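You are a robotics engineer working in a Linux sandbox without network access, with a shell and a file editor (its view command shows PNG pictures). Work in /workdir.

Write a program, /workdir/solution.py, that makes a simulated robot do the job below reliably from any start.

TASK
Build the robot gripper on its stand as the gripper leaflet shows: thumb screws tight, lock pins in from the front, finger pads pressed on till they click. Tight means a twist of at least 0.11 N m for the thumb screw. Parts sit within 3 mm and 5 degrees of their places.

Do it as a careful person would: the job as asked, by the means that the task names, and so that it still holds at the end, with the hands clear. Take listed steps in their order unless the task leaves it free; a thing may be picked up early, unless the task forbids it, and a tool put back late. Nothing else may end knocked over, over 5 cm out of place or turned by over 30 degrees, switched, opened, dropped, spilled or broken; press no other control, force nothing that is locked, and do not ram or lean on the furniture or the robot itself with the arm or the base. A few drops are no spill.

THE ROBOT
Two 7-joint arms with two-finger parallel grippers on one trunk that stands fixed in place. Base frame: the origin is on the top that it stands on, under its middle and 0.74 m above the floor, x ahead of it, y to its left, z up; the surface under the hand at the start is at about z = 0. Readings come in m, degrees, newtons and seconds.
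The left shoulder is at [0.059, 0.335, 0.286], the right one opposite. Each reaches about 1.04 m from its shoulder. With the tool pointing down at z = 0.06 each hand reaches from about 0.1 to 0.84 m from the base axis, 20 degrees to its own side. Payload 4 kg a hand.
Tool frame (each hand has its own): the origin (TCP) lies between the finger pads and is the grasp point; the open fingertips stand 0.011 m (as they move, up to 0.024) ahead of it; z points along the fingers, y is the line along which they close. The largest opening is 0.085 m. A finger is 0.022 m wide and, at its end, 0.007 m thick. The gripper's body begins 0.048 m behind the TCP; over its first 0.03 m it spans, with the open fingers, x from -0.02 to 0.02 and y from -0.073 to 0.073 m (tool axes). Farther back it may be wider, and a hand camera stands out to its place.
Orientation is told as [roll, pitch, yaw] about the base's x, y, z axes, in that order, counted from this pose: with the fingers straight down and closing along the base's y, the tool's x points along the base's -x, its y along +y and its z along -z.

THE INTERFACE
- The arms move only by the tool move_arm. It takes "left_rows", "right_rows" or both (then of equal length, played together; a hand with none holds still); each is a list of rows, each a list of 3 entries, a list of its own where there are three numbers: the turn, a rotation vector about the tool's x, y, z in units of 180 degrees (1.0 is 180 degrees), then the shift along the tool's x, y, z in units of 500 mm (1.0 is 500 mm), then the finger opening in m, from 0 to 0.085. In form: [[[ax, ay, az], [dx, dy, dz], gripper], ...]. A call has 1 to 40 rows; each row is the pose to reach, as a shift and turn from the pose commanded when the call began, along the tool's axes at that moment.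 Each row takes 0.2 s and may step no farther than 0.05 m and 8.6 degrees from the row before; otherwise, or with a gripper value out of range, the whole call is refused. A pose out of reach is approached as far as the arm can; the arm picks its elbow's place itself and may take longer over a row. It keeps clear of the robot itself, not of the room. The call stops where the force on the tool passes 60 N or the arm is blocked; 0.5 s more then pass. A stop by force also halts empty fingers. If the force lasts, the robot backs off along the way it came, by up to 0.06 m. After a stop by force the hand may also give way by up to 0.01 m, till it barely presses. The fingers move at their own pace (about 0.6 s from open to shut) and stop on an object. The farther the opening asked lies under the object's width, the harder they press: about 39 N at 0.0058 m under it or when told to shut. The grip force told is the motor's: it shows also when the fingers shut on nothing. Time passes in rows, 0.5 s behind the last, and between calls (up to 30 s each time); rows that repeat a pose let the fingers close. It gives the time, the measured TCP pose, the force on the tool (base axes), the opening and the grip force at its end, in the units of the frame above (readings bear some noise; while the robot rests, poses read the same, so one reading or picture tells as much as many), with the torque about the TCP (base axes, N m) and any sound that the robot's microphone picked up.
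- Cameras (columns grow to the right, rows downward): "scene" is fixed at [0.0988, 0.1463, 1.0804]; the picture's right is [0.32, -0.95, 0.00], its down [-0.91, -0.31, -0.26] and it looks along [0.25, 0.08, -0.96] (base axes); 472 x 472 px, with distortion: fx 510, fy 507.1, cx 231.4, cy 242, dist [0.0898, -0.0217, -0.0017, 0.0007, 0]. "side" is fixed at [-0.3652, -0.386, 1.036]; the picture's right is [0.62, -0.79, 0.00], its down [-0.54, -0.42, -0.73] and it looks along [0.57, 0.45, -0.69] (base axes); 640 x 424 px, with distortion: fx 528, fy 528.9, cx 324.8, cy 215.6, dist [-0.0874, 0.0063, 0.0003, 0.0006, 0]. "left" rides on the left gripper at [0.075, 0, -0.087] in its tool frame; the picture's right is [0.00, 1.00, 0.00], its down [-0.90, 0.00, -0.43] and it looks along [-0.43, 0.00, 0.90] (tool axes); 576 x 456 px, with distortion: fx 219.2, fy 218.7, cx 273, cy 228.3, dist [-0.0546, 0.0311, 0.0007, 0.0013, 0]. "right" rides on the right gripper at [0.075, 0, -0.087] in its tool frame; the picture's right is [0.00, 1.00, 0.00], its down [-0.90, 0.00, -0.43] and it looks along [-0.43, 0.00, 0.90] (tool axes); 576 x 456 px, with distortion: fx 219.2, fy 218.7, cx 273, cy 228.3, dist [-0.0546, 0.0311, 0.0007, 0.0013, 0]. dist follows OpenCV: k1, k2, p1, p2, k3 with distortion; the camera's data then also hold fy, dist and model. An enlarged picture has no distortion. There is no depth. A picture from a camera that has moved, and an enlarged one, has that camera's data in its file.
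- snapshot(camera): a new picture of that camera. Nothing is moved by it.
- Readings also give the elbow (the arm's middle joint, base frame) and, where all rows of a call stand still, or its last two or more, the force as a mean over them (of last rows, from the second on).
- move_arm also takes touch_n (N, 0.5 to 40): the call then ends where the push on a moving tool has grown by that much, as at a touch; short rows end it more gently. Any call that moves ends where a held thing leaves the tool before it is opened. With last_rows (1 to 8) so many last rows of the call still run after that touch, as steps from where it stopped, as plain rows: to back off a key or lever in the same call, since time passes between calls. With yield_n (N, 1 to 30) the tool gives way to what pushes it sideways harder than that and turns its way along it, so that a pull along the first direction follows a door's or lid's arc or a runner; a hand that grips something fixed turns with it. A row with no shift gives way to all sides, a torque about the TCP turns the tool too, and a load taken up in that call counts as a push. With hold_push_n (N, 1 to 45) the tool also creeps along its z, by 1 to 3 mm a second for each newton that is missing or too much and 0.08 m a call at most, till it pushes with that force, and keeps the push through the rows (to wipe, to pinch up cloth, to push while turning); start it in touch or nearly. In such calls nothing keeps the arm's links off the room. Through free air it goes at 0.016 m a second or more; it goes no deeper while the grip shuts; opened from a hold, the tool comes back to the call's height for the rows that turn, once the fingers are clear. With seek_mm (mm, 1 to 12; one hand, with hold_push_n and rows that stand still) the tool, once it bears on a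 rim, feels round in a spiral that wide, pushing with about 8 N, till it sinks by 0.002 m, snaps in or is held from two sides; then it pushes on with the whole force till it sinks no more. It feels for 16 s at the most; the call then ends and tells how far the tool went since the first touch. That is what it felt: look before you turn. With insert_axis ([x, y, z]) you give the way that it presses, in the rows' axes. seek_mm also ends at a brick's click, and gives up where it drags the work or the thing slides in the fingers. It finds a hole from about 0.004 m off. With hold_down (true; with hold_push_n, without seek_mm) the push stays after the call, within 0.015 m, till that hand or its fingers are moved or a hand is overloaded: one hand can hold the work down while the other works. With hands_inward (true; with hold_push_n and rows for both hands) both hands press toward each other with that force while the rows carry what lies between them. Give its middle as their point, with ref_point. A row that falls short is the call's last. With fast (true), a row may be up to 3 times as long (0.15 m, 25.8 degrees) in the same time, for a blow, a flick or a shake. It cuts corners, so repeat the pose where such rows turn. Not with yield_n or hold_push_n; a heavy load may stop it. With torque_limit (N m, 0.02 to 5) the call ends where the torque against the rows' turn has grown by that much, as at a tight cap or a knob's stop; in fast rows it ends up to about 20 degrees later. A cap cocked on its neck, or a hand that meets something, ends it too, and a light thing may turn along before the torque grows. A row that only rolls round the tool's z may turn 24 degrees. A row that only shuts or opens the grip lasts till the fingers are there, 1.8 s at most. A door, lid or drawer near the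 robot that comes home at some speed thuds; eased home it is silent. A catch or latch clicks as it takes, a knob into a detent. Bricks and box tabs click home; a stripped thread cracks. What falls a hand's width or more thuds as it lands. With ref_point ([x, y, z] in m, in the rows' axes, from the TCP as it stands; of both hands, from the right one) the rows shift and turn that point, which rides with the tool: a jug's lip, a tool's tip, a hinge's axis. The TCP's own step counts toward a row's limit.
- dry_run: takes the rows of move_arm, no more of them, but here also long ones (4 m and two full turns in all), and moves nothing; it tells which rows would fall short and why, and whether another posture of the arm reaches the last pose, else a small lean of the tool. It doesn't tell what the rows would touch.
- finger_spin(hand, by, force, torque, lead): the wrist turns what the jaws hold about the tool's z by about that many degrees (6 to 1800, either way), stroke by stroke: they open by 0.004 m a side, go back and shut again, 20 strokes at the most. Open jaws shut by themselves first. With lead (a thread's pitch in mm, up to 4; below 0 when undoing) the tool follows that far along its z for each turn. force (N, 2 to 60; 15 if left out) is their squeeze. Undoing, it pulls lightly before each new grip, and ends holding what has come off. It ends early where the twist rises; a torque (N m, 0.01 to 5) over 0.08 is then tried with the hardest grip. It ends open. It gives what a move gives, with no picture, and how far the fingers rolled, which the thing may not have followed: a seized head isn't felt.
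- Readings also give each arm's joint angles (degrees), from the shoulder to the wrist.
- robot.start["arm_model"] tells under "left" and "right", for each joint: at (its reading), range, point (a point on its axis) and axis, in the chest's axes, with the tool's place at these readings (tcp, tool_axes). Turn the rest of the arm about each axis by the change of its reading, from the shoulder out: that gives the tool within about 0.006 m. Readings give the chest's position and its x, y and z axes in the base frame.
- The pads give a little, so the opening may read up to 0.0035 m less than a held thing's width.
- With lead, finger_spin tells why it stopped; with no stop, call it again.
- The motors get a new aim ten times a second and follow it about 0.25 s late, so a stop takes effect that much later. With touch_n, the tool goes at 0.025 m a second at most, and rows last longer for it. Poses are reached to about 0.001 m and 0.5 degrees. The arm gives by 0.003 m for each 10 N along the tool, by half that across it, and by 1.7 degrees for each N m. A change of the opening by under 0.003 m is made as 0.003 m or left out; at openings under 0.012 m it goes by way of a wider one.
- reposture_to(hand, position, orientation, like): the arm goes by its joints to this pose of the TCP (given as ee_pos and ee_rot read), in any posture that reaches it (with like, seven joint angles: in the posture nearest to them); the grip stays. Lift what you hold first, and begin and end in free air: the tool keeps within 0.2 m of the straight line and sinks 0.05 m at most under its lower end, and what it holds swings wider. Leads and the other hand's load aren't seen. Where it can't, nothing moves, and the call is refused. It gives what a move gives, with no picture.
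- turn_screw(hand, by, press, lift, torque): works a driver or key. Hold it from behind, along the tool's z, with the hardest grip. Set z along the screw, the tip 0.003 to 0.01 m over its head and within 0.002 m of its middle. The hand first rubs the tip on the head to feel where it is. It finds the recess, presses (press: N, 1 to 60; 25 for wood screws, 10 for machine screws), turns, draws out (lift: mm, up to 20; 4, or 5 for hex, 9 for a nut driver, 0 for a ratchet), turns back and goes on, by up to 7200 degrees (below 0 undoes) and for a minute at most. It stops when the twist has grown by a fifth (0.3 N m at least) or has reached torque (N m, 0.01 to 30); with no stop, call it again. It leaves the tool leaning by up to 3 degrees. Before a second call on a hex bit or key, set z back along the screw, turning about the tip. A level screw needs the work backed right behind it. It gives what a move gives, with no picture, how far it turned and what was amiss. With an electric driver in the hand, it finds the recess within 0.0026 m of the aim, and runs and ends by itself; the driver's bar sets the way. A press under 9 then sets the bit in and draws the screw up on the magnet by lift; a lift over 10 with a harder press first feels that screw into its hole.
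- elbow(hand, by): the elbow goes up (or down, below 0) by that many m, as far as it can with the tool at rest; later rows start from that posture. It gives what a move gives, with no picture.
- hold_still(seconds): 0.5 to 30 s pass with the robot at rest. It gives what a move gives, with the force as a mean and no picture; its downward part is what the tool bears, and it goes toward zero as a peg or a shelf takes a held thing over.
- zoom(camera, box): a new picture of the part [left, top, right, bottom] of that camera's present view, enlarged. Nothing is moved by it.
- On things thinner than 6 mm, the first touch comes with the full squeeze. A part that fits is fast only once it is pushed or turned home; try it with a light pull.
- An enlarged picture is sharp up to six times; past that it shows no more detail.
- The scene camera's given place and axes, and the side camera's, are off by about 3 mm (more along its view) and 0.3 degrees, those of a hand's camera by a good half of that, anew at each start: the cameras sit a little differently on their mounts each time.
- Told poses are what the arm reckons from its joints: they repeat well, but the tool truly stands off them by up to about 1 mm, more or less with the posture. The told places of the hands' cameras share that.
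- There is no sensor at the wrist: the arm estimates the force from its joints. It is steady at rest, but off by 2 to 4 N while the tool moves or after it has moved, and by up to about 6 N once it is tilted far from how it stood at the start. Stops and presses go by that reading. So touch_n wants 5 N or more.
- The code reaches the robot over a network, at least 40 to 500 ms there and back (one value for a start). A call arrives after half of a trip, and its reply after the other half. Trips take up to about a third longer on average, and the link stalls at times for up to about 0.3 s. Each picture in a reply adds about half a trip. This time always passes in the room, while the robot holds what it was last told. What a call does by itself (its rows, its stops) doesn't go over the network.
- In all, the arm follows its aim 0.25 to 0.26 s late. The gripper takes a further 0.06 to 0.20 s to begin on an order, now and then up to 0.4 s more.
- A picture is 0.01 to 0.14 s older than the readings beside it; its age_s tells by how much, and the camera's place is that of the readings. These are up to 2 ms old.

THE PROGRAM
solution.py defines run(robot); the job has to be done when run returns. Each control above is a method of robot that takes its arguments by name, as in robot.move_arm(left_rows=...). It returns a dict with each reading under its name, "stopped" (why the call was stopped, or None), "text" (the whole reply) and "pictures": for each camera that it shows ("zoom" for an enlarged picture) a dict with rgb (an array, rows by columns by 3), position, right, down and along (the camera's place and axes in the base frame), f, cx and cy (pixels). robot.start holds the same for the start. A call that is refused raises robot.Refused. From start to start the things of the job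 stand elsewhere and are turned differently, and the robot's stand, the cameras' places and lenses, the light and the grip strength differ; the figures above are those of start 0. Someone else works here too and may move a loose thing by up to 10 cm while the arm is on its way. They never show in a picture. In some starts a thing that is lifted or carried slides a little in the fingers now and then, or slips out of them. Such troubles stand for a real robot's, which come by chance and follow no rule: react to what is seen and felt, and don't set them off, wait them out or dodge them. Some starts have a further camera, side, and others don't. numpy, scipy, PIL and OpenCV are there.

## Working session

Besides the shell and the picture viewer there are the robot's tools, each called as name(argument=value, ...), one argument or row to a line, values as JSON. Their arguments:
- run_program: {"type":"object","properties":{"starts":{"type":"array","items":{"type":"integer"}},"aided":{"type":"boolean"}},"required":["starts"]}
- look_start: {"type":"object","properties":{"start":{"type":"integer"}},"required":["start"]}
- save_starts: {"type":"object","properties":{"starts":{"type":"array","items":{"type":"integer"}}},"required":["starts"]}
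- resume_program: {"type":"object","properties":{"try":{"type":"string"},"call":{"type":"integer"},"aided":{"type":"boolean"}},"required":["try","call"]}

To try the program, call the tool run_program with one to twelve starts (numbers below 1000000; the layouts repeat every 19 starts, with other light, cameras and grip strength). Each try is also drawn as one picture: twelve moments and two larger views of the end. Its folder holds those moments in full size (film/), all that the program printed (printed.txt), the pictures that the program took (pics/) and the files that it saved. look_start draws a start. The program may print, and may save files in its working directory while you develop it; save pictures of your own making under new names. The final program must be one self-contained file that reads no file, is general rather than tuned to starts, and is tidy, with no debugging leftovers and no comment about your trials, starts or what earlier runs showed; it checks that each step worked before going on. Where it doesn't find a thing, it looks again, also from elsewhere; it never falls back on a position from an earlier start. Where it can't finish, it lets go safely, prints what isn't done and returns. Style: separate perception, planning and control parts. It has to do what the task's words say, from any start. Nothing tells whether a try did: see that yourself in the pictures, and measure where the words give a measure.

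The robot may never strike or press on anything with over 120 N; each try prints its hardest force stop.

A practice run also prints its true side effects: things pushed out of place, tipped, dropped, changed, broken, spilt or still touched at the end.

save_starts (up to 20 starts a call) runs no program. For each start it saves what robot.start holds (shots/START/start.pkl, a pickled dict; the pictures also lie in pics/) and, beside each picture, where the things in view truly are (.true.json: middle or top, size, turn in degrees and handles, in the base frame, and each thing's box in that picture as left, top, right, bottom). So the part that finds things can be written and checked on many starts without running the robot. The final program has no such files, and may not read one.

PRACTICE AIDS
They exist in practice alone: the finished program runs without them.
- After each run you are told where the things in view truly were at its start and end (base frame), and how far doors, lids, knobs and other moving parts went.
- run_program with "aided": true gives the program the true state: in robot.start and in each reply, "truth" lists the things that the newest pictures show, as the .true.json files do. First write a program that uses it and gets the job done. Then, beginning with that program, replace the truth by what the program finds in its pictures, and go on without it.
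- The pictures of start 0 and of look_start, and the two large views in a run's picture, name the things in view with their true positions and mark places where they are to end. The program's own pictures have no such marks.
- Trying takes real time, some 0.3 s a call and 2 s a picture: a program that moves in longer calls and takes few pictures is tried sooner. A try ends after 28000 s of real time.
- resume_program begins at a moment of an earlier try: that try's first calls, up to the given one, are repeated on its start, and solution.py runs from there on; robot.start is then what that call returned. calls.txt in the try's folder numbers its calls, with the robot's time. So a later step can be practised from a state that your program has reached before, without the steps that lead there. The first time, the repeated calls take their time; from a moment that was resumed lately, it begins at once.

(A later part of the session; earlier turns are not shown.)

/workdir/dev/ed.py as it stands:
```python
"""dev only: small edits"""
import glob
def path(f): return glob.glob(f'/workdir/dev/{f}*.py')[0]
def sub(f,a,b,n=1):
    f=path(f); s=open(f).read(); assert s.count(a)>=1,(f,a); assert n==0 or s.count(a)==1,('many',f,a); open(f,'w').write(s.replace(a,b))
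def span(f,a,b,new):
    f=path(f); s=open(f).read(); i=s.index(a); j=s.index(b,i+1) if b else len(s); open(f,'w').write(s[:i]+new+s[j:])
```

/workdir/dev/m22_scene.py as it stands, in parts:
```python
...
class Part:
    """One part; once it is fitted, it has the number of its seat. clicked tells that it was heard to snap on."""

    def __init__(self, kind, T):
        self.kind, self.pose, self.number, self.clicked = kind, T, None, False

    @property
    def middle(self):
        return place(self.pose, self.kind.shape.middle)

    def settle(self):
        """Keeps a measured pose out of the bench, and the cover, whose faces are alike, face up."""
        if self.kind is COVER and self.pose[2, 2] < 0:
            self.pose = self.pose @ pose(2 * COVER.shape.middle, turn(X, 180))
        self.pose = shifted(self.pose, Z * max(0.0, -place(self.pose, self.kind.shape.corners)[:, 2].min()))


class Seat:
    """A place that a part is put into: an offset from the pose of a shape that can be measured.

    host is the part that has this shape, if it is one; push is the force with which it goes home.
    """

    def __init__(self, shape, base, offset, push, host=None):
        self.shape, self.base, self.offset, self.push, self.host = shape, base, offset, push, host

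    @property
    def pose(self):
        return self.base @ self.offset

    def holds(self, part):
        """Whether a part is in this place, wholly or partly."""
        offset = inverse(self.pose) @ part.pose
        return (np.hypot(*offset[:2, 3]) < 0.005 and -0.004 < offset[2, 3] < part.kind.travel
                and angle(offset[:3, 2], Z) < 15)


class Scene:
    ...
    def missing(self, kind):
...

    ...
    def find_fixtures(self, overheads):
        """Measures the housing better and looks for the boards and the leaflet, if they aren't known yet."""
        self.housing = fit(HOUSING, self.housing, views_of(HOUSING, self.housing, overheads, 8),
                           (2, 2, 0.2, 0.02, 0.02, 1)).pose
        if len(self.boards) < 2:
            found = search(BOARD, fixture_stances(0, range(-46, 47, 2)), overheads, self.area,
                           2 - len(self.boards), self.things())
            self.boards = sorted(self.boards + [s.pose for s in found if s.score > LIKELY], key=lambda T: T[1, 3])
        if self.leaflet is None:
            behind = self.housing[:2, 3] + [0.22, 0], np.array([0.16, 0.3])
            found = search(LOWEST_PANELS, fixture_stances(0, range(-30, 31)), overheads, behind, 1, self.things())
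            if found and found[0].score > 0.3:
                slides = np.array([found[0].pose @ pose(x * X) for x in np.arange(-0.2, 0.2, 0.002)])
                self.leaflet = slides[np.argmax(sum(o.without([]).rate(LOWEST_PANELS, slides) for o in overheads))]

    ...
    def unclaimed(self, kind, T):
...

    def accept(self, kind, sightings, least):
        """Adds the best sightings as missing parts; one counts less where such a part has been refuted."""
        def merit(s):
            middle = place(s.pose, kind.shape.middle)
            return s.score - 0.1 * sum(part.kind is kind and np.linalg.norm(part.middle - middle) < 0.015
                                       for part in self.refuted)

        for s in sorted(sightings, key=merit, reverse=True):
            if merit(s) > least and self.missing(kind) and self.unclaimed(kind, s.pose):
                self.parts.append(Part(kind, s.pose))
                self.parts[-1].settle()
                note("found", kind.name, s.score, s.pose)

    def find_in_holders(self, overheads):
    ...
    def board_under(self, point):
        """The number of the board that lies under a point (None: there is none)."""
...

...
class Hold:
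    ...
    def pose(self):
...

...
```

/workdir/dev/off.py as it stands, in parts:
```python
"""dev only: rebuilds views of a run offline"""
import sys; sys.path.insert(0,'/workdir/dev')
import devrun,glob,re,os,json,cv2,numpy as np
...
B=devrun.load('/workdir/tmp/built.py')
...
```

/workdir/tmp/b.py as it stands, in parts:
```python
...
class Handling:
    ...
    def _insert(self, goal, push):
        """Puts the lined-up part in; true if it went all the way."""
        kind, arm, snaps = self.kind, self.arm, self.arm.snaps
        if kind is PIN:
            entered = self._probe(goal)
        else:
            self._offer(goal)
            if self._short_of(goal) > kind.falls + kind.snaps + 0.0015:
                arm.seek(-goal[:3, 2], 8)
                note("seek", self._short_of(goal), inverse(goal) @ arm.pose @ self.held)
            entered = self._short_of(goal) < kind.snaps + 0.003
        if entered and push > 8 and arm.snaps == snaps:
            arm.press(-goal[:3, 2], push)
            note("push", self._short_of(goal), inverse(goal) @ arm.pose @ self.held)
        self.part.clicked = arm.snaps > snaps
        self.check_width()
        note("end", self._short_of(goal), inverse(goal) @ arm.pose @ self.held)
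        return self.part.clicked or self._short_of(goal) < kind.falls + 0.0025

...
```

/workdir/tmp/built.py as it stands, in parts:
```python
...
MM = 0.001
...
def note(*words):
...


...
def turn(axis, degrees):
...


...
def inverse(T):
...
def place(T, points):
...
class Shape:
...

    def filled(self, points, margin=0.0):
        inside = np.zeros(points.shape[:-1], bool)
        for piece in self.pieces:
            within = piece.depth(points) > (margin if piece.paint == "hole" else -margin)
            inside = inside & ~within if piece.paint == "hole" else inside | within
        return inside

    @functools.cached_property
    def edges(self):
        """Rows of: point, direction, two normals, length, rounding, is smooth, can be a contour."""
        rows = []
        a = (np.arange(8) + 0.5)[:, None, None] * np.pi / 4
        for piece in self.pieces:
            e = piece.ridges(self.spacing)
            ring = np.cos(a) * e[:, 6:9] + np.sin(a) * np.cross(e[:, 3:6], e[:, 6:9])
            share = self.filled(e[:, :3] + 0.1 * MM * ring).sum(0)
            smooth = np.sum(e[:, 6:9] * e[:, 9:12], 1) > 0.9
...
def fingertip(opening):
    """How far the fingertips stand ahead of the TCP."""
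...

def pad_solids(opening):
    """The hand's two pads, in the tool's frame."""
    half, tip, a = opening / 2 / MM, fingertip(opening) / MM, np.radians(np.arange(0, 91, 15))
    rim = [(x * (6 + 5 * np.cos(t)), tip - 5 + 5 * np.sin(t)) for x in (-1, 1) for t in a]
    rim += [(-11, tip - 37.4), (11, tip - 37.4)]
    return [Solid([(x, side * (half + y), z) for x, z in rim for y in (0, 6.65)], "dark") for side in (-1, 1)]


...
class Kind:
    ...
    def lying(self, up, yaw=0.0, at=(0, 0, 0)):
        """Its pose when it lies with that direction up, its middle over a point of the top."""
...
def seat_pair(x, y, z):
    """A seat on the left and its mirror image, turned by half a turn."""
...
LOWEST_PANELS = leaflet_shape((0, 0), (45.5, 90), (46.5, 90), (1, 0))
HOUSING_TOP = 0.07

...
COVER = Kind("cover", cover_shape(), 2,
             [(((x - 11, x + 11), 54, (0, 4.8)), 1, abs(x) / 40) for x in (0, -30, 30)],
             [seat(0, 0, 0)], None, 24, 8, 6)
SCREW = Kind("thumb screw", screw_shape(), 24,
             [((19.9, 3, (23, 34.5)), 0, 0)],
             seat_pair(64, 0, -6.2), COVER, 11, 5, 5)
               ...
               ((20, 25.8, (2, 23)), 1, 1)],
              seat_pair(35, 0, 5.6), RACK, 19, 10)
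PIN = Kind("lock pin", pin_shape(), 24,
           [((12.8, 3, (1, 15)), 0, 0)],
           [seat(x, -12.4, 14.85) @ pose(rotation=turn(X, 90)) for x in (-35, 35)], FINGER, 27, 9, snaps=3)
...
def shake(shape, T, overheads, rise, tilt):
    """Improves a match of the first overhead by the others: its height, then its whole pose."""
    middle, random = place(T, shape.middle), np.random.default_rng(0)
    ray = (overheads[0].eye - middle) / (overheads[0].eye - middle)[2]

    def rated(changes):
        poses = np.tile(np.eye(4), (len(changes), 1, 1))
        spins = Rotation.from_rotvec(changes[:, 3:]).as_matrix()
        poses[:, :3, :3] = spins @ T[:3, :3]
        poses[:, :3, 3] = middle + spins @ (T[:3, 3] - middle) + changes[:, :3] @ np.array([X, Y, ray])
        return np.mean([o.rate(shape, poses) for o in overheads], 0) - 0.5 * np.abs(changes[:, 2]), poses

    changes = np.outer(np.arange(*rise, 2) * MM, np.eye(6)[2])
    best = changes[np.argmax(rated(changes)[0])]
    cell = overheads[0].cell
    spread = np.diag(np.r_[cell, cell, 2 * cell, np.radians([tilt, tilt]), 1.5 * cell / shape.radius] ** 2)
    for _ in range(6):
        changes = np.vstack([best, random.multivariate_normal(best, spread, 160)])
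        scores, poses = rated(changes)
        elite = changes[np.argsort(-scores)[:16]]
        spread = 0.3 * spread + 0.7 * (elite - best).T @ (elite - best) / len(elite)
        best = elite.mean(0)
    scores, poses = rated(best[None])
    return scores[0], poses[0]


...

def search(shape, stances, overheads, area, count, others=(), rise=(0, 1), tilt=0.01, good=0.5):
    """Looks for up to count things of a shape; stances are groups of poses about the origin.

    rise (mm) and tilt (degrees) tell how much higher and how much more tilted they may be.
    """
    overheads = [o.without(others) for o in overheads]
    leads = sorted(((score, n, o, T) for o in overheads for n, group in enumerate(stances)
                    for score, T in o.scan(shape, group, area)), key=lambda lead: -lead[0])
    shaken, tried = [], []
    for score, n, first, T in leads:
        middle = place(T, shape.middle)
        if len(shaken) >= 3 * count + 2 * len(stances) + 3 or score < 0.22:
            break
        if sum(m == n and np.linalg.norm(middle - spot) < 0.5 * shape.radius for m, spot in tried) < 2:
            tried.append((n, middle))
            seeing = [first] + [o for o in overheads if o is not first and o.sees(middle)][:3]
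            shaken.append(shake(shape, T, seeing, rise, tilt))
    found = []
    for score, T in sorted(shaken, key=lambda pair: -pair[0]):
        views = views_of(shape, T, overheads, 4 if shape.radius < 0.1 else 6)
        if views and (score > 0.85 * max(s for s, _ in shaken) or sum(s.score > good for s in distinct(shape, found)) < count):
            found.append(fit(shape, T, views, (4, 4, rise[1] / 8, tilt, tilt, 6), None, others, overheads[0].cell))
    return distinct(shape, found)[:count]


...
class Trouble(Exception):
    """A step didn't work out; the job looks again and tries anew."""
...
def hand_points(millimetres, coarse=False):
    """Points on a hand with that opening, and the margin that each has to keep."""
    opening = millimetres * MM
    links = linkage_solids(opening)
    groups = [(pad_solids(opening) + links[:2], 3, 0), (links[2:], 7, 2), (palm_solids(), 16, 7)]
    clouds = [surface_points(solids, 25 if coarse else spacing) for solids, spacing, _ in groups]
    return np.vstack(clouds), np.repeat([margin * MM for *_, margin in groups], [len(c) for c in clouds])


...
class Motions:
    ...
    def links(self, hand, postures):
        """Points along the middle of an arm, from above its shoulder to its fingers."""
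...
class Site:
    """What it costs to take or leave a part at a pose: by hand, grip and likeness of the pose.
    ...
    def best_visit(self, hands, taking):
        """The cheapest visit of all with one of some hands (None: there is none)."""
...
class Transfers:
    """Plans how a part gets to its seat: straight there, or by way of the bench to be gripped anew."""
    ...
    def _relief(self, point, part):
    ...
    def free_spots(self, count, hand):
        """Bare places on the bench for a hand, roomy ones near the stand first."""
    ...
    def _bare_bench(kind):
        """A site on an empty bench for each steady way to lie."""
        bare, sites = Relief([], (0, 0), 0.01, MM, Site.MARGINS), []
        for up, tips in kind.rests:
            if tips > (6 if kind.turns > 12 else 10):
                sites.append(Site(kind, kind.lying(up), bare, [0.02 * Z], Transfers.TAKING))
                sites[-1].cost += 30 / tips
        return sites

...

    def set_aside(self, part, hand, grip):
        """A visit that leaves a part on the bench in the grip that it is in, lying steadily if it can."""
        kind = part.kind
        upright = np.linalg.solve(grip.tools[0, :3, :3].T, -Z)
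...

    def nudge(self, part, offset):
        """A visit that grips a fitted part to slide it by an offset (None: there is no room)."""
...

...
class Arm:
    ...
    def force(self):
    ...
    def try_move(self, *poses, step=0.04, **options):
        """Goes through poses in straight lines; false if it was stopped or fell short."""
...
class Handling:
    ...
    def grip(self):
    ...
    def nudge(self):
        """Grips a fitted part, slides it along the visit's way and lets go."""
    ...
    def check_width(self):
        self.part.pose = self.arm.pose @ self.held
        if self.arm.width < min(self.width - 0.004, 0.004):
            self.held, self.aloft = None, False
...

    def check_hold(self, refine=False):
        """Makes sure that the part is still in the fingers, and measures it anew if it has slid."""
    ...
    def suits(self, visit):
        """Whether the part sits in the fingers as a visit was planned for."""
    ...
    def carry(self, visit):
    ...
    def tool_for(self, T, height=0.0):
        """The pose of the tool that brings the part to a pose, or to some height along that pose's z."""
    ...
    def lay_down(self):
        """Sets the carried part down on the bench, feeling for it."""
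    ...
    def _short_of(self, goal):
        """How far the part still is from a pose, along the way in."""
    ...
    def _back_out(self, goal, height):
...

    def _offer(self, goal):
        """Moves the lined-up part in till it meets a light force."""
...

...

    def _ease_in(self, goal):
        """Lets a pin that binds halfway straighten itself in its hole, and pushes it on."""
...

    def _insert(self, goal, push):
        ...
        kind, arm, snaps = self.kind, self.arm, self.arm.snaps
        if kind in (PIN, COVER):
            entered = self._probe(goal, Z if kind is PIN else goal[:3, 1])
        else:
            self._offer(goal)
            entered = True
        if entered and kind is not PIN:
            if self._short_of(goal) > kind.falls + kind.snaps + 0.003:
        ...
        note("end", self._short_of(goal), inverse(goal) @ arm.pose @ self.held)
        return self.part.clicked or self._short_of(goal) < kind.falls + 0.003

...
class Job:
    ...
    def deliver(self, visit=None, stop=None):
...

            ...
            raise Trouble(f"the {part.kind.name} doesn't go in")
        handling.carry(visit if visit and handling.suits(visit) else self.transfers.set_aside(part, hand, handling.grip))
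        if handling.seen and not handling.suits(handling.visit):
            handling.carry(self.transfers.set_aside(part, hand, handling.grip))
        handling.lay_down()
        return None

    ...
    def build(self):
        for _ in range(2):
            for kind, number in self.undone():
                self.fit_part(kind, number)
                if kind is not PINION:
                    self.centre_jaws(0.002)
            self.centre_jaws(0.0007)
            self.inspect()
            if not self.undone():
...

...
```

```bash
cd /workdir; sed -n '/^#372/,/^#390/p' runs/034_start65/log.txt | cut -c1-150 | grep -v 'screw n='; grep -n 'found thumb' runs/028_start8/log.txt; sed -n '237,281p' runs/028_start8/log.txt | cut -c1-150 | grep -v 'screw n='
```

```text
#372 zoom
#373 move r n1 d31.0 g31  > 235.5 -31.4 43.2 | 0.0 -44.9 111.8 F -1.2 1.8 1.8 w31.1  
#374 move r n8 d30.0 g31 touch=8 > 228.5 -12.7 24.2 | -0.1 -44.8 111.8 F -0.1 -0.2 7.4 w31.6  
#375 zoom
#376 move r n1 d0.2 g31  > 228.5 -12.7 24.2 | -0.1 -44.9 111.8 F -0.2 -0.3 8.3 w31.6  
#377 move r n1 d0.0 g0  > 228.1 -12.2 24.8 | 0.0 -45.1 111.9 F -1.3 0.0 9.3 w19.6  
#378 zoom
#379 move r n4 d20.0 g0 touch=25 > 228.2 -11.0 42.1 | 0.0 -44.9 111.8 F -0.7 2.9 1.5 w19.6  
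#380 zoom
  * like 0.9416
  . held <-0.29 -0.03 0.01 | 0.0 0.1 0.0>
#381 move r n5 d177.6 g0  > 227.7 -11.3 220.2 | 0.0 -44.7 111.8 F -2.5 3.1 0.1 w19.6  
#382 repo r   > 115.7 -74.0 170.7 | -10.1 -27.0 -117.0 F -2.3 0.6 -1.1 w19.6 q=[50, 26, -19, 111, -5, 70, -6] 
#383 repo r   > 157.8 96.4 219.8 | -0.2 -45.3 -14.6 F -1.2 -0.4 0.8 w19.6 q=[88, 38, -25, 91, 50, 90, 36] 
#384 zoom
  * like 0.9855
#385 move r n4 d157.5 g0  > 158.6 96.8 62.7 | -0.1 -45.4 -14.8 F -0.8 0.4 2.3 w19.6  
#386 zoom
  * like 0.9749
#387 move r n11 d31.7 g0 touch=8 > 158.0 96.2 30.3 | -0.2 -45.3 -14.7 F -1.7 0.9 0.1 w19.6  
#388 move r n7 d8.0 g0 touch=5 > 158.2 96.3 24.7 | -0.2 -45.3 -14.7 F -1.7 0.8 1.6 w19.6  STOP row 7 touch
#389 move r n1 d0.0 g31  > 158.1 96.3 24.7 | -0.2 -45.3 -14.7 F -1.5 0.8 1.1 w31.6  
#390 zoom
== plan thumb screw right w=19.9 tilt 45>45 to=bench grip <0.00 -16.34 12.41 | -35.2 35.2 84.9> 4.1s
#151 repo r   > 505.0 -80.5 513.2 | 27.4 8.0 -95.3 F -1.7 -0.4 -0.3 w85.3 q=[38, 10, 1, 64, 12, 80, 47] 
#152 repo r   > 398.5 -328.2 791.5 | -12.2 64.4 166.6 F -0.5 -0.8 -1.4 w85.3 q=[1, -20, 0, 60, 1, 75, -6] 
#153 repo r   > 516.3 -33.4 507.3 | -11.6 40.1 169.0 F -0.9 -0.4 0.7 w85.3 q=[45, 8, -3, 75, 29, 66, -59] 
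#154 repo r   > 235.2 238.2 220.0 | 0.0 45.4 -163.0 F -0.1 0.1 0.3 w85.3 q=[94, 37, 0, 89, 56, 57, -110] 
#155 move r n1 d0.0 g31  > 235.5 238.1 220.3 | -0.1 45.3 -163.1 F 0.0 0.1 0.4 w30.3  
#156 move r n4 d147.3 g31  > 235.7 238.3 73.5 | 0.0 45.4 -163.1 F -0.8 -0.3 -0.8 w30.3  
#157 zoom
#158 move r n1 d30.8 g31  > 257.7 243.9 51.8 | -0.1 44.8 -163.2 F -0.9 -0.3 -0.4 w30.3  
#159 move r n8 d30.0 g31 touch=8 > 277.1 250.1 32.3 | -0.1 44.8 -163.2 F -3.5 -0.3 3.0 w30.3  
#160 zoom
#161 move r n1 d0.4 g31  > 277.1 250.0 32.2 | -0.1 44.9 -163.1 F -3.3 0.2 3.4 w30.3  
#162 move r n1 d0.0 g0  > 278.1 249.2 32.6 | 0.1 45.0 -163.2 F -2.3 -1.7 4.7 w20.1  
#163 zoom
#164 move r n4 d20.0 g0 touch=25 > 277.3 249.5 50.9 | -0.1 44.9 -163.1 F -2.1 -0.4 -1.1 w20.1  
#165 zoom
  * like 0.8924
  . held <1.08 -0.02 0.58 | -0.0 0.2 -0.0> True
#166 move r n5 d169.3 g0  > 277.8 249.8 219.5 | -0.1 44.8 -163.1 F 0.0 -0.3 -0.6 w20.1  
#167 repo r   > 536.9 -43.7 515.5 | -19.8 38.5 155.8 F -1.9 0.0 -0.2 w20.1 q=[45, 9, 1, 73, 28, 65, -66] 
#168 repo r   > 398.1 -328.5 791.2 | -44.1 53.8 129.9 F -1.0 -0.9 -1.6 w20.1 q=[0, -20, 0, 60, 0, 75, -27] 
#169 repo r   > 433.1 -29.2 455.4 | 30.1 3.3 -106.0 F -1.5 -1.0 -1.5 w19.7 q=[39, 13, -22, 74, 34, 85, 12] 
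#170 repo r   > 153.7 162.6 220.0 | -10.7 -44.4 14.9 F 0.4 -1.1 0.7 w19.7 q=[80, 45, -42, 88, 66, 93, 52] 
#171 zoom
  * like 0.7398
#172 move r n4 d156.3 g0  > 152.9 163.0 64.3 | -10.7 -44.7 15.2 F -0.6 -1.4 0.8 w19.7  
#173 zoom
  * like 0.6934
  * like 0.7762
  . held <0.32 -0.15 0.25 | -0.0 0.2 -0.1>
#174 move r n11 d31.7 g0 touch=8 > 153.7 163.0 32.3 | -10.7 -44.6 15.1 F -0.2 -1.2 -0.4 w19.7  
#175 move r n7 d8.0 g0 touch=5 > 154.0 163.2 27.5 | -10.7 -44.6 15.1 F -1.6 -0.7 0.9 w19.7  STOP row 7 touch
#176 move r n1 d0.0 g31  > 154.0 163.2 27.4 | -10.7 -44.6 15.1 F -1.6 -0.7 0.2 w31.3  
#177 zoom
#178 move r n3 d20.0 g31  > 139.3 162.6 41.7 | -10.7 -44.6 15.1 F -0.6 -1.1 -1.7 w31.3  
#179 move r n1 d40.0 g31  > 111.0 163.0 69.3 | -10.6 -44.6 15.0 F -0.4 -1.5 -0.4 w31.3  
#180 zoom
#181 move r n4 d150.5 g31  > 111.2 162.9 218.8 | -10.7 -44.6 15.1 F 0.6 -1.3 0.0 w31.3  
== plan thumb screw left w=19.9 tilt 31>60 to=seat grip <0.00 -19.27 32.95 | -90.7 -90.7 -52.4> 2.0s
```

```bash
cd /workdir; cat > tmp/e1.py <<'E'
import sys; sys.path.insert(0,'/workdir/dev')
from ed import *
# fixtures stand exactly on the bench
sub('m21','''    cell = overheads[0].cell
    spread = np.diag(np.r_[cell, cell, 2 * cell, np.radians([tilt, tilt]), 1.5 * cell / shape.radius] ** 2)''',
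'''    cell = overheads[0].cell
    height = 2 * cell * (len(changes) > 1)
    spread = np.diag(np.r_[cell, cell, height, np.radians([tilt, tilt]), 1.5 * cell / shape.radius] ** 2)''')
sub('m21','''    rise (mm) and tilt (degrees) tell how much higher and how much more tilted they may be.''','''    rise (mm, from and to) and tilt (degrees) tell how much higher and how much more tilted they may be.''')
sub('m21','rise=(0, 1)','rise=(0, 0.1)')
sub('m22','(2, 2, 0.2, 0.02, 0.02, 1)).pose','(2, 2, 0.02, 0.02, 0.02, 1)).pose')
# square pads for clearance
sub('m11','''def pad_solids(opening):
    """The hand's two pads, in the tool's frame."""
    half, tip, a = opening / 2 / MM, fingertip(opening) / MM, np.radians(np.arange(0, 91, 15))
    rim = [(x * (6 + 5 * np.cos(t)), tip - 5 + 5 * np.sin(t)) for x in (-1, 1) for t in a]''',
'''def pad_solids(opening, rounding=5):
    """The hand's two pads, in the tool's frame, their corners rounded by some mm."""
    half, tip, a = opening / 2 / MM, fingertip(opening) / MM, np.radians(np.arange(0, 91, 15))
    rim = [(x * (11 + rounding * (np.cos(t) - 1)), tip + rounding * (np.sin(t) - 1)) for x in (-1, 1) for t in a]''')
sub('m31','(pad_solids(opening) + links[:2], 3, 0)','(pad_solids(opening, 0) + links[:2], 3, 0)')
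# kinds
sub('m12','[((19.9, 3, (23, 34.5)), 0, 0)],','[((19.9, 3, (23, 34.5)), 0, 0), ((11, 3, (11.5, 21.5)), 0, 1.5)],')
sub('m12','seat_pair(35, 0, 5.6)','seat_pair(35, 0, 6)')
sub('m12','''    @functools.cached_property
    def ways_to_lie(self):''','''    @property
    def steady_rests(self):
        """The rests in which it can be left, the most upright first."""
        return sorted((rest for rest in self.rests if rest[1] > 6), key=lambda rest: -round(rest[0][2], 1))

    @functools.cached_property
    def ways_to_lie(self):''')
sub('m33','''        for up, tips in kind.rests:
            if tips > (6 if kind.turns > 12 else 10):
                sites.append(Site(kind, kind.lying(up), bare, [0.02 * Z], Transfers.TAKING))
                sites[-1].cost += 30 / tips
''','''        for up, tips in kind.steady_rests:
            sites.append(Site(kind, kind.lying(up), bare, [0.02 * Z], Transfers.TAKING))
            sites[-1].cost += 30 / tips
''')
span('m33','    def set_aside(','    def nudge(','''    def set_aside(self, part, hand, grip, planned=None):
        """A visit that leaves a part on the bench in the grip that it is in: as planned, or else as best it can."""
        kind = part.kind
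        hanging = np.linalg.solve(grip.tools[0, :3, :3].T, -Z)
        stances = [(up, 0) for up, _ in kind.steady_rests] + [(hanging, height) for height in (0, 0.005, 0.012)]
        choices = [[kind.lying(up, yaw, spot + height * Z) for yaw in (0, 180, 90, -90)]
                   for (up, height), spot in itertools.product(stances, self.free_spots(3, hand))]
        for poses in ([[planned.part_pose]] if planned else []) + choices:
            relief = self._relief(poses[0][:3, 3], part)
            for T in poses:
                visit = Site(kind, T, relief, [0.02 * Z], self.TAKING, self.motions, grips=grip).best_visit([hand], False)
                if visit:
                    return visit
        raise Trouble(f"no place found to lay the {kind.name} down")

''')
sub('m50','''        handling.carry(visit if visit and handling.suits(visit) else self.transfers.set_aside(part, hand, handling.grip))
        if handling.seen and not handling.suits(handling.visit):
            handling.carry(self.transfers.set_aside(part, hand, handling.grip))
        handling.lay_down()''','''        for _ in range(2):
            if not (visit and handling.suits(visit)):
                visit = self.transfers.set_aside(part, hand, handling.grip, visit)
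            handling.carry(visit)
            if handling.suits(visit) or not handling.seen:
                break
        handling.lay_down()''')
# sunk sightings
span('m22','    def settle(self):','class Seat','''
''')
sub('m22','''        for s in sorted(sightings, key=merit, reverse=True):
            if merit(s) > least and self.missing(kind) and self.unclaimed(kind, s.pose):
                self.parts.append(Part(kind, s.pose))
                self.parts[-1].settle()
                note("found", kind.name, s.score, s.pose)
''','''        for s in sorted(sightings, key=merit, reverse=True):
            T = self.settled(kind, s.pose)
            if merit(s) > least and self.missing(kind) and T is not None and self.unclaimed(kind, T):
                self.parts.append(Part(kind, T))
                note("found", kind.name, s.score, T)
''')
sub('m22','''    def accept(self, kind, sightings, least):''','''    def settled(self, kind, T):
        """A measured pose raised out of the bench or board (None: it is too deep to be true).

        The cover, whose faces are alike, counts as lying face up.
        """
        if kind is COVER and T[2, 2] < 0:
            T = T @ pose(2 * COVER.shape.middle, turn(X, 180))
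        lowest = min(place(T, kind.shape.corners), key=lambda corner: corner[2])
        floor = BOARD_TOP * (self.board_under(lowest) is not None and lowest[2] > BOARD_TOP / 2)
        return shifted(T, Z * max(0.0, floor - lowest[2])) if lowest[2] > -0.008 else None

    def accept(self, kind, sightings, least):''')
sub('m12','HOUSING_TOP = 0.07','HOUSING_TOP, BOARD_TOP = 0.07, 0.008')
# handling
sub('m42','''        if self.arm.width < min(self.width - 0.004, 0.004):''','''        if self.arm.width < min(self.width - 0.004, 0.004) or "left the tool" in str(self.arm.reading["stopped"]):''')
span('m42','    def _offer(','    def _ease_in(','''    def _offer(self, goal, *heights):
        """Moves the lined-up part from one height over a pose to the next, till it meets a light force."""
        if len(heights) > 1:
            self.arm.try_move(self.tool_for(goal, heights[0]))
        self.arm.try_move(self.tool_for(goal, heights[-1]), step=0.0015, touch_n=6)
        note("touch", self._short_of(goal), inverse(goal) @ self.arm.pose @ self.held)

    def _probe(self, goal, offsets):
        """Finds the mouth of a seat by straight touches side by side, and takes the part on in.

        A look tells a part that has gone in from one that has given way in the fingers.
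        """
        mouth = self.kind.travel
        for aside in (shifted(goal, offset) for offset in offsets):
            self._offer(aside, mouth + 0.002, mouth - 0.0065)
            entered = self._short_of(goal) < mouth - 0.0035
            if not entered:
                self._back_out(goal, mouth + 0.002)
            self.check_hold()
            if not self.suits(self.visit):
                break
            if entered:
                self._offer(aside, -0.001)
                return True
        return False

''')
sub('m42','''        if kind in (PIN, COVER):
            entered = self._probe(goal, Z if kind is PIN else goal[:3, 1])
        else:
            self._offer(goal)
            entered = True
''','''        if kind is PIN:
            ring = [turn(goal[:3, 2], degrees) @ Z * 1.7 * MM for degrees in (180, 60, 300, 0, 120, 240)]
            entered = self._probe(goal, [0 * Z, *ring])
        elif kind is COVER:
            entered = self._probe(goal, np.outer([0, -1.4, 1.4, -2.8, 2.8], goal[:3, 1] * MM))
        else:
            self._offer(goal, kind.travel + 0.002, -0.001)
            entered = True
''')
sub('m42','''        return self.part.clicked or self._short_of(goal) < kind.falls + 0.003''','''        return self.part.clicked or (entered and self._short_of(goal) < kind.falls + 0.003)''')
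E
python tmp/e1.py && python - <<'E'
import sys; sys.path.insert(0,'/workdir/dev')
from off import *
print(B.pad_solids(0.02,0)[0].corners.shape)
for K in B.STEPS: print(K.name,[(u.round(2).tolist(),round(t)) for u,t in K.steady_rests])
E
sed -n 1,25p dev/m22_scene.py; cat dev/harness.py | head -60
```

```text
(32, 3)
pinion [([-0.0, -0.0, 1.0], 57), ([0.97, 0.26, -0.0], 10), ([0.86, 0.23, -0.46], 9), ([-0.0, -0.0, -1.0], 22)]
rack [([0.0, 0.0, 1.0], 52), ([-0.0, 1.0, -0.0], 6), ([-0.0, 0.87, -0.49], 23), ([-0.39, -0.0, -0.92], 8)]
cover [([0.0, 0.0, 1.0], 85), ([0.0, 0.0, -1.0], 85)]
thumb screw [([0.0, -0.0, 1.0], 7), ([0.95, 0.13, 0.29], 7), ([0.99, 0.13, 0.0], 7), ([-0.0, 0.0, -1.0], 41)]
finger [([-0.0, -0.0, 1.0], 12), ([-0.97, -0.0, 0.23], 41), ([-0.0, -0.99, -0.13], 23), ([-0.0, 0.99, -0.13], 23), ([0.89, 0.0, -0.45], 39)]
lock pin [([0.99, 0.13, 0.0], 8), ([0.0, 0.0, -1.0], 21)]
finger pad [([0.0, 0.0, 1.0], 32), ([1.0, 0.0, 0.0], 54), ([-0.0, 1.0, -0.0], 35), ([0.0, 0.0, -1.0], 36)]
sensor [([0.0, 0.0, 1.0], 13), ([-0.0, 1.0, -0.0], 50), ([1.0, 0.0, 0.0], 40), ([0.0, -0.0, -1.0], 8)]
wrist camera [([-0.78, -0.0, 0.63], 15), ([0.78, -0.0, 0.63], 15), ([0.0, -1.0, 0.0], 43), ([-0.0, 1.0, -0.0], 40), ([-1.0, 0.0, -0.0], 22), ([1.0, 0.0, 0.0], 22), ([0.0, 0.0, -1.0], 21)]
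from m21_search import *
# ---8<---
SURE, LIKELY = 0.6, 0.4


class Part:
    """One part; once it is fitted, it has the number of its seat. clicked tells that it was heard to snap on."""

    def __init__(self, kind, T):
        self.kind, self.pose, self.number, self.clicked = kind, T, None, False

    @property
    def middle(self):
        return place(self.pose, self.kind.shape.middle)


class Seat:
    """A place that a part is put into: an offset from the pose of a shape that can be measured.

    host is the part that has this shape, if it is one; push is the force with which it goes home.
    """

    def __init__(self, shape, base, offset, push, host=None):
        self.shape, self.base, self.offset, self.push, self.host = shape, base, offset, push, host

"""dev only: a proxy round the robot that logs calls and keeps pictures"""
import re,pickle,time,os,numpy as np
np.set_printoptions(precision=4,suppress=True,linewidth=200)
class Proxy:
    def __init__(s,robot,first=0):
        s._r=robot; s.start=robot.start; s.Refused=robot.Refused; s.n=first; s.logf=open('log.txt','w'); s.last=robot.start
    def say(s,*a): print(*a,file=s.logf,flush=True)
    def __getattr__(s,name):
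        f=getattr(s._r,name)
        def call(**k):
            s.n+=1
            try: r=f(**k)
            except s.Refused as e:
                s.say(f'#{s.n} {name} REFUSED {e}',{a:np.round(b,3).tolist() for a,b in k.items() if a in('position','orientation','like')}); raise
            h=k.get('hand') or ('left' if 'left_rows' in k else 'right' if 'right_rows' in k else None)
            if h:
                s.last=r
                o={a:(np.round(b,3).tolist() if isinstance(b,(list,float)) else b) for a,b in k.items() if not a.endswith('_rows') and a not in('hand','position','orientation','like')}
                rows=k.get(h+'_rows')
                d=f"n{len(rows)} d{np.linalg.norm(rows[-1][1])*500:.1f} g{rows[-1][2]*1000:.0f}" if rows else ''
                t=' '.join(l for l in r['text'].split('\n') if not l.startswith(('left_','right_','time','chest')) and 'joints allow' not in l)
                t=re.sub(r'stopped in (row \d+) \(\w+ hand\):',r'STOP \1',t); t=re.sub(r'; the commanded pose.*?(got|one)','',t).replace('the force on the tool changed by as much as was asked','touch').replace(' tool went since the first touch','').replace('it sank and bears again, or is held from two sides','sank/held')
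                J=lambda v:' '.join(f'{x:.1f}' for x in v)
                o=' '.join(f'{a[:5]}={b}' for a,b in o.items() if a!='insert_axis')
                s.say(f"#{s.n} {name[:4]} {h[0]} {d} {o} > {J(np.array(r[h+'_ee_pos'])*1000)} | {J(r[h+'_ee_rot'])} F {J(r[h+'_force'])} w{r[h+'_width']*1000:.1f}",
                      f"q={np.round(r[h+'_joint angles']).astype(int).tolist()}" if name[0]=='r' else '', t[:500])
            else: s.say(f'#{s.n} {name}')
            return r
        return call
```

```bash
cd /workdir; ls dev tmp | head -100; wc -l dev/m*.py; cat tmp/s.py
```

```text
dev:
__pycache__
build.py
data.py
devrun.py
dims.py
ed.py
final
harness.py
lg
m00_base.py
m10_solid.py
m11_parts.py
m12_kinds.py
m20_view.py
m21_search.py
m22_scene.py
m30_kin.py
m31_room.py
m32_motion.py
m33_grasp.py
m40_arm.py
m41_hands.py
m42_handle.py
m50_job.py
meas.py
off.py
old_solid.py
old_view.py
ov
pic
raw
sol
xl.py

tmp:
a.png
b.png
b.py
b1.py
b2.py
built.py
c.png
c1.py
c2.py
c3.py
d1.py
dev_bak1
dev_bak2
dev_bak3
dev_bak4
e.py
e1.py
e2.py
e3.py
f_camera.png
f_cover.png
f_finger.png
f_pad.png
f_pad2.png
f_pin.png
f_pinion.png
f_rack.png
f_rack2.png
f_screw.png
f_sensor.png
fix0.pkl
fix11.pkl
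fix17.pkl
fix4.pkl
fixstate.py
h.py
h1.py
h2.py
h3.py
h4.py
housing.pkl
k1.py
k2.py
k3.py
k4.py
m33_old.py
misstat.py
o1.txt
o2.txt
o_camera.txt
o_cover.txt
o_finger.txt
o_pad.txt
o_pad2.txt
o_pin.txt
o_pinion.txt
o_rack.txt
o_rack2.txt
o_screw.txt
o_sensor.txt
p1.py
p2.py
pinstat.py
s.py
    87 dev/m00_base.py
   193 dev/m10_solid.py
   150 dev/m11_parts.py
   118 dev/m12_kinds.py
   195 dev/m20_view.py
   227 dev/m21_search.py
   320 dev/m22_scene.py
   100 dev/m30_kin.py
    90 dev/m31_room.py
   177 dev/m32_motion.py
   313 dev/m33_grasp.py
   158 dev/m40_arm.py
   161 dev/m41_hands.py
   297 dev/m42_handle.py
   210 dev/m50_job.py
    77 dev/meas.py
  2873 total
import sys; sys.path.insert(0,'/workdir/dev')
from off import *
import time
bare=B.Relief([], (0, 0), 0.01, B.MM, B.Site.MARGINS)
names=sys.argv[1:]
for K in B.STEPS:
    if names and K.name.split()[-1] not in names: continue
    g=B.Grips.of(K); al=np.arange(len(g.costs)); stops=B.Transfers._bare_bench(K)
    for s in stops: s.check(al)
    c=lambda s:s.cost.min((0,2))
    seatpose=B.pose((0,0,0.1))@B.pose(rotation=K.seats[0][:3,:3])
    end=B.Site(K,seatpose,bare,[0.02*B.Z],0.005); end.check(al)
    best={s:(g.costs+c(s)+c(end)).min() for s in stops}
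    for _ in range(3): best={a:min([best[a]]+[(g.costs+c(a)+c(b)).min()+8+best[b] for b in stops if b is not a]) for a in stops}
    print(K.name,len(al),'grips')
    for up,tips in K.rests:
        out=[]
        for dz in (-1,0,1):
            s=B.Site(K,K.lying(up,at=(0,0,dz*1e-3)),bare,[0.02*B.Z],0.011); s.check(al)
            d=(g.costs+c(s)+c(end)).min(); v=min((g.costs+c(s)+c(b)).min()+8+best[b] for b in stops)
            out.append(f'{d:5.1f}/{v:5.1f}')
        print('   up',up.round(2),f'tips {tips:4.1f}',*out)
```

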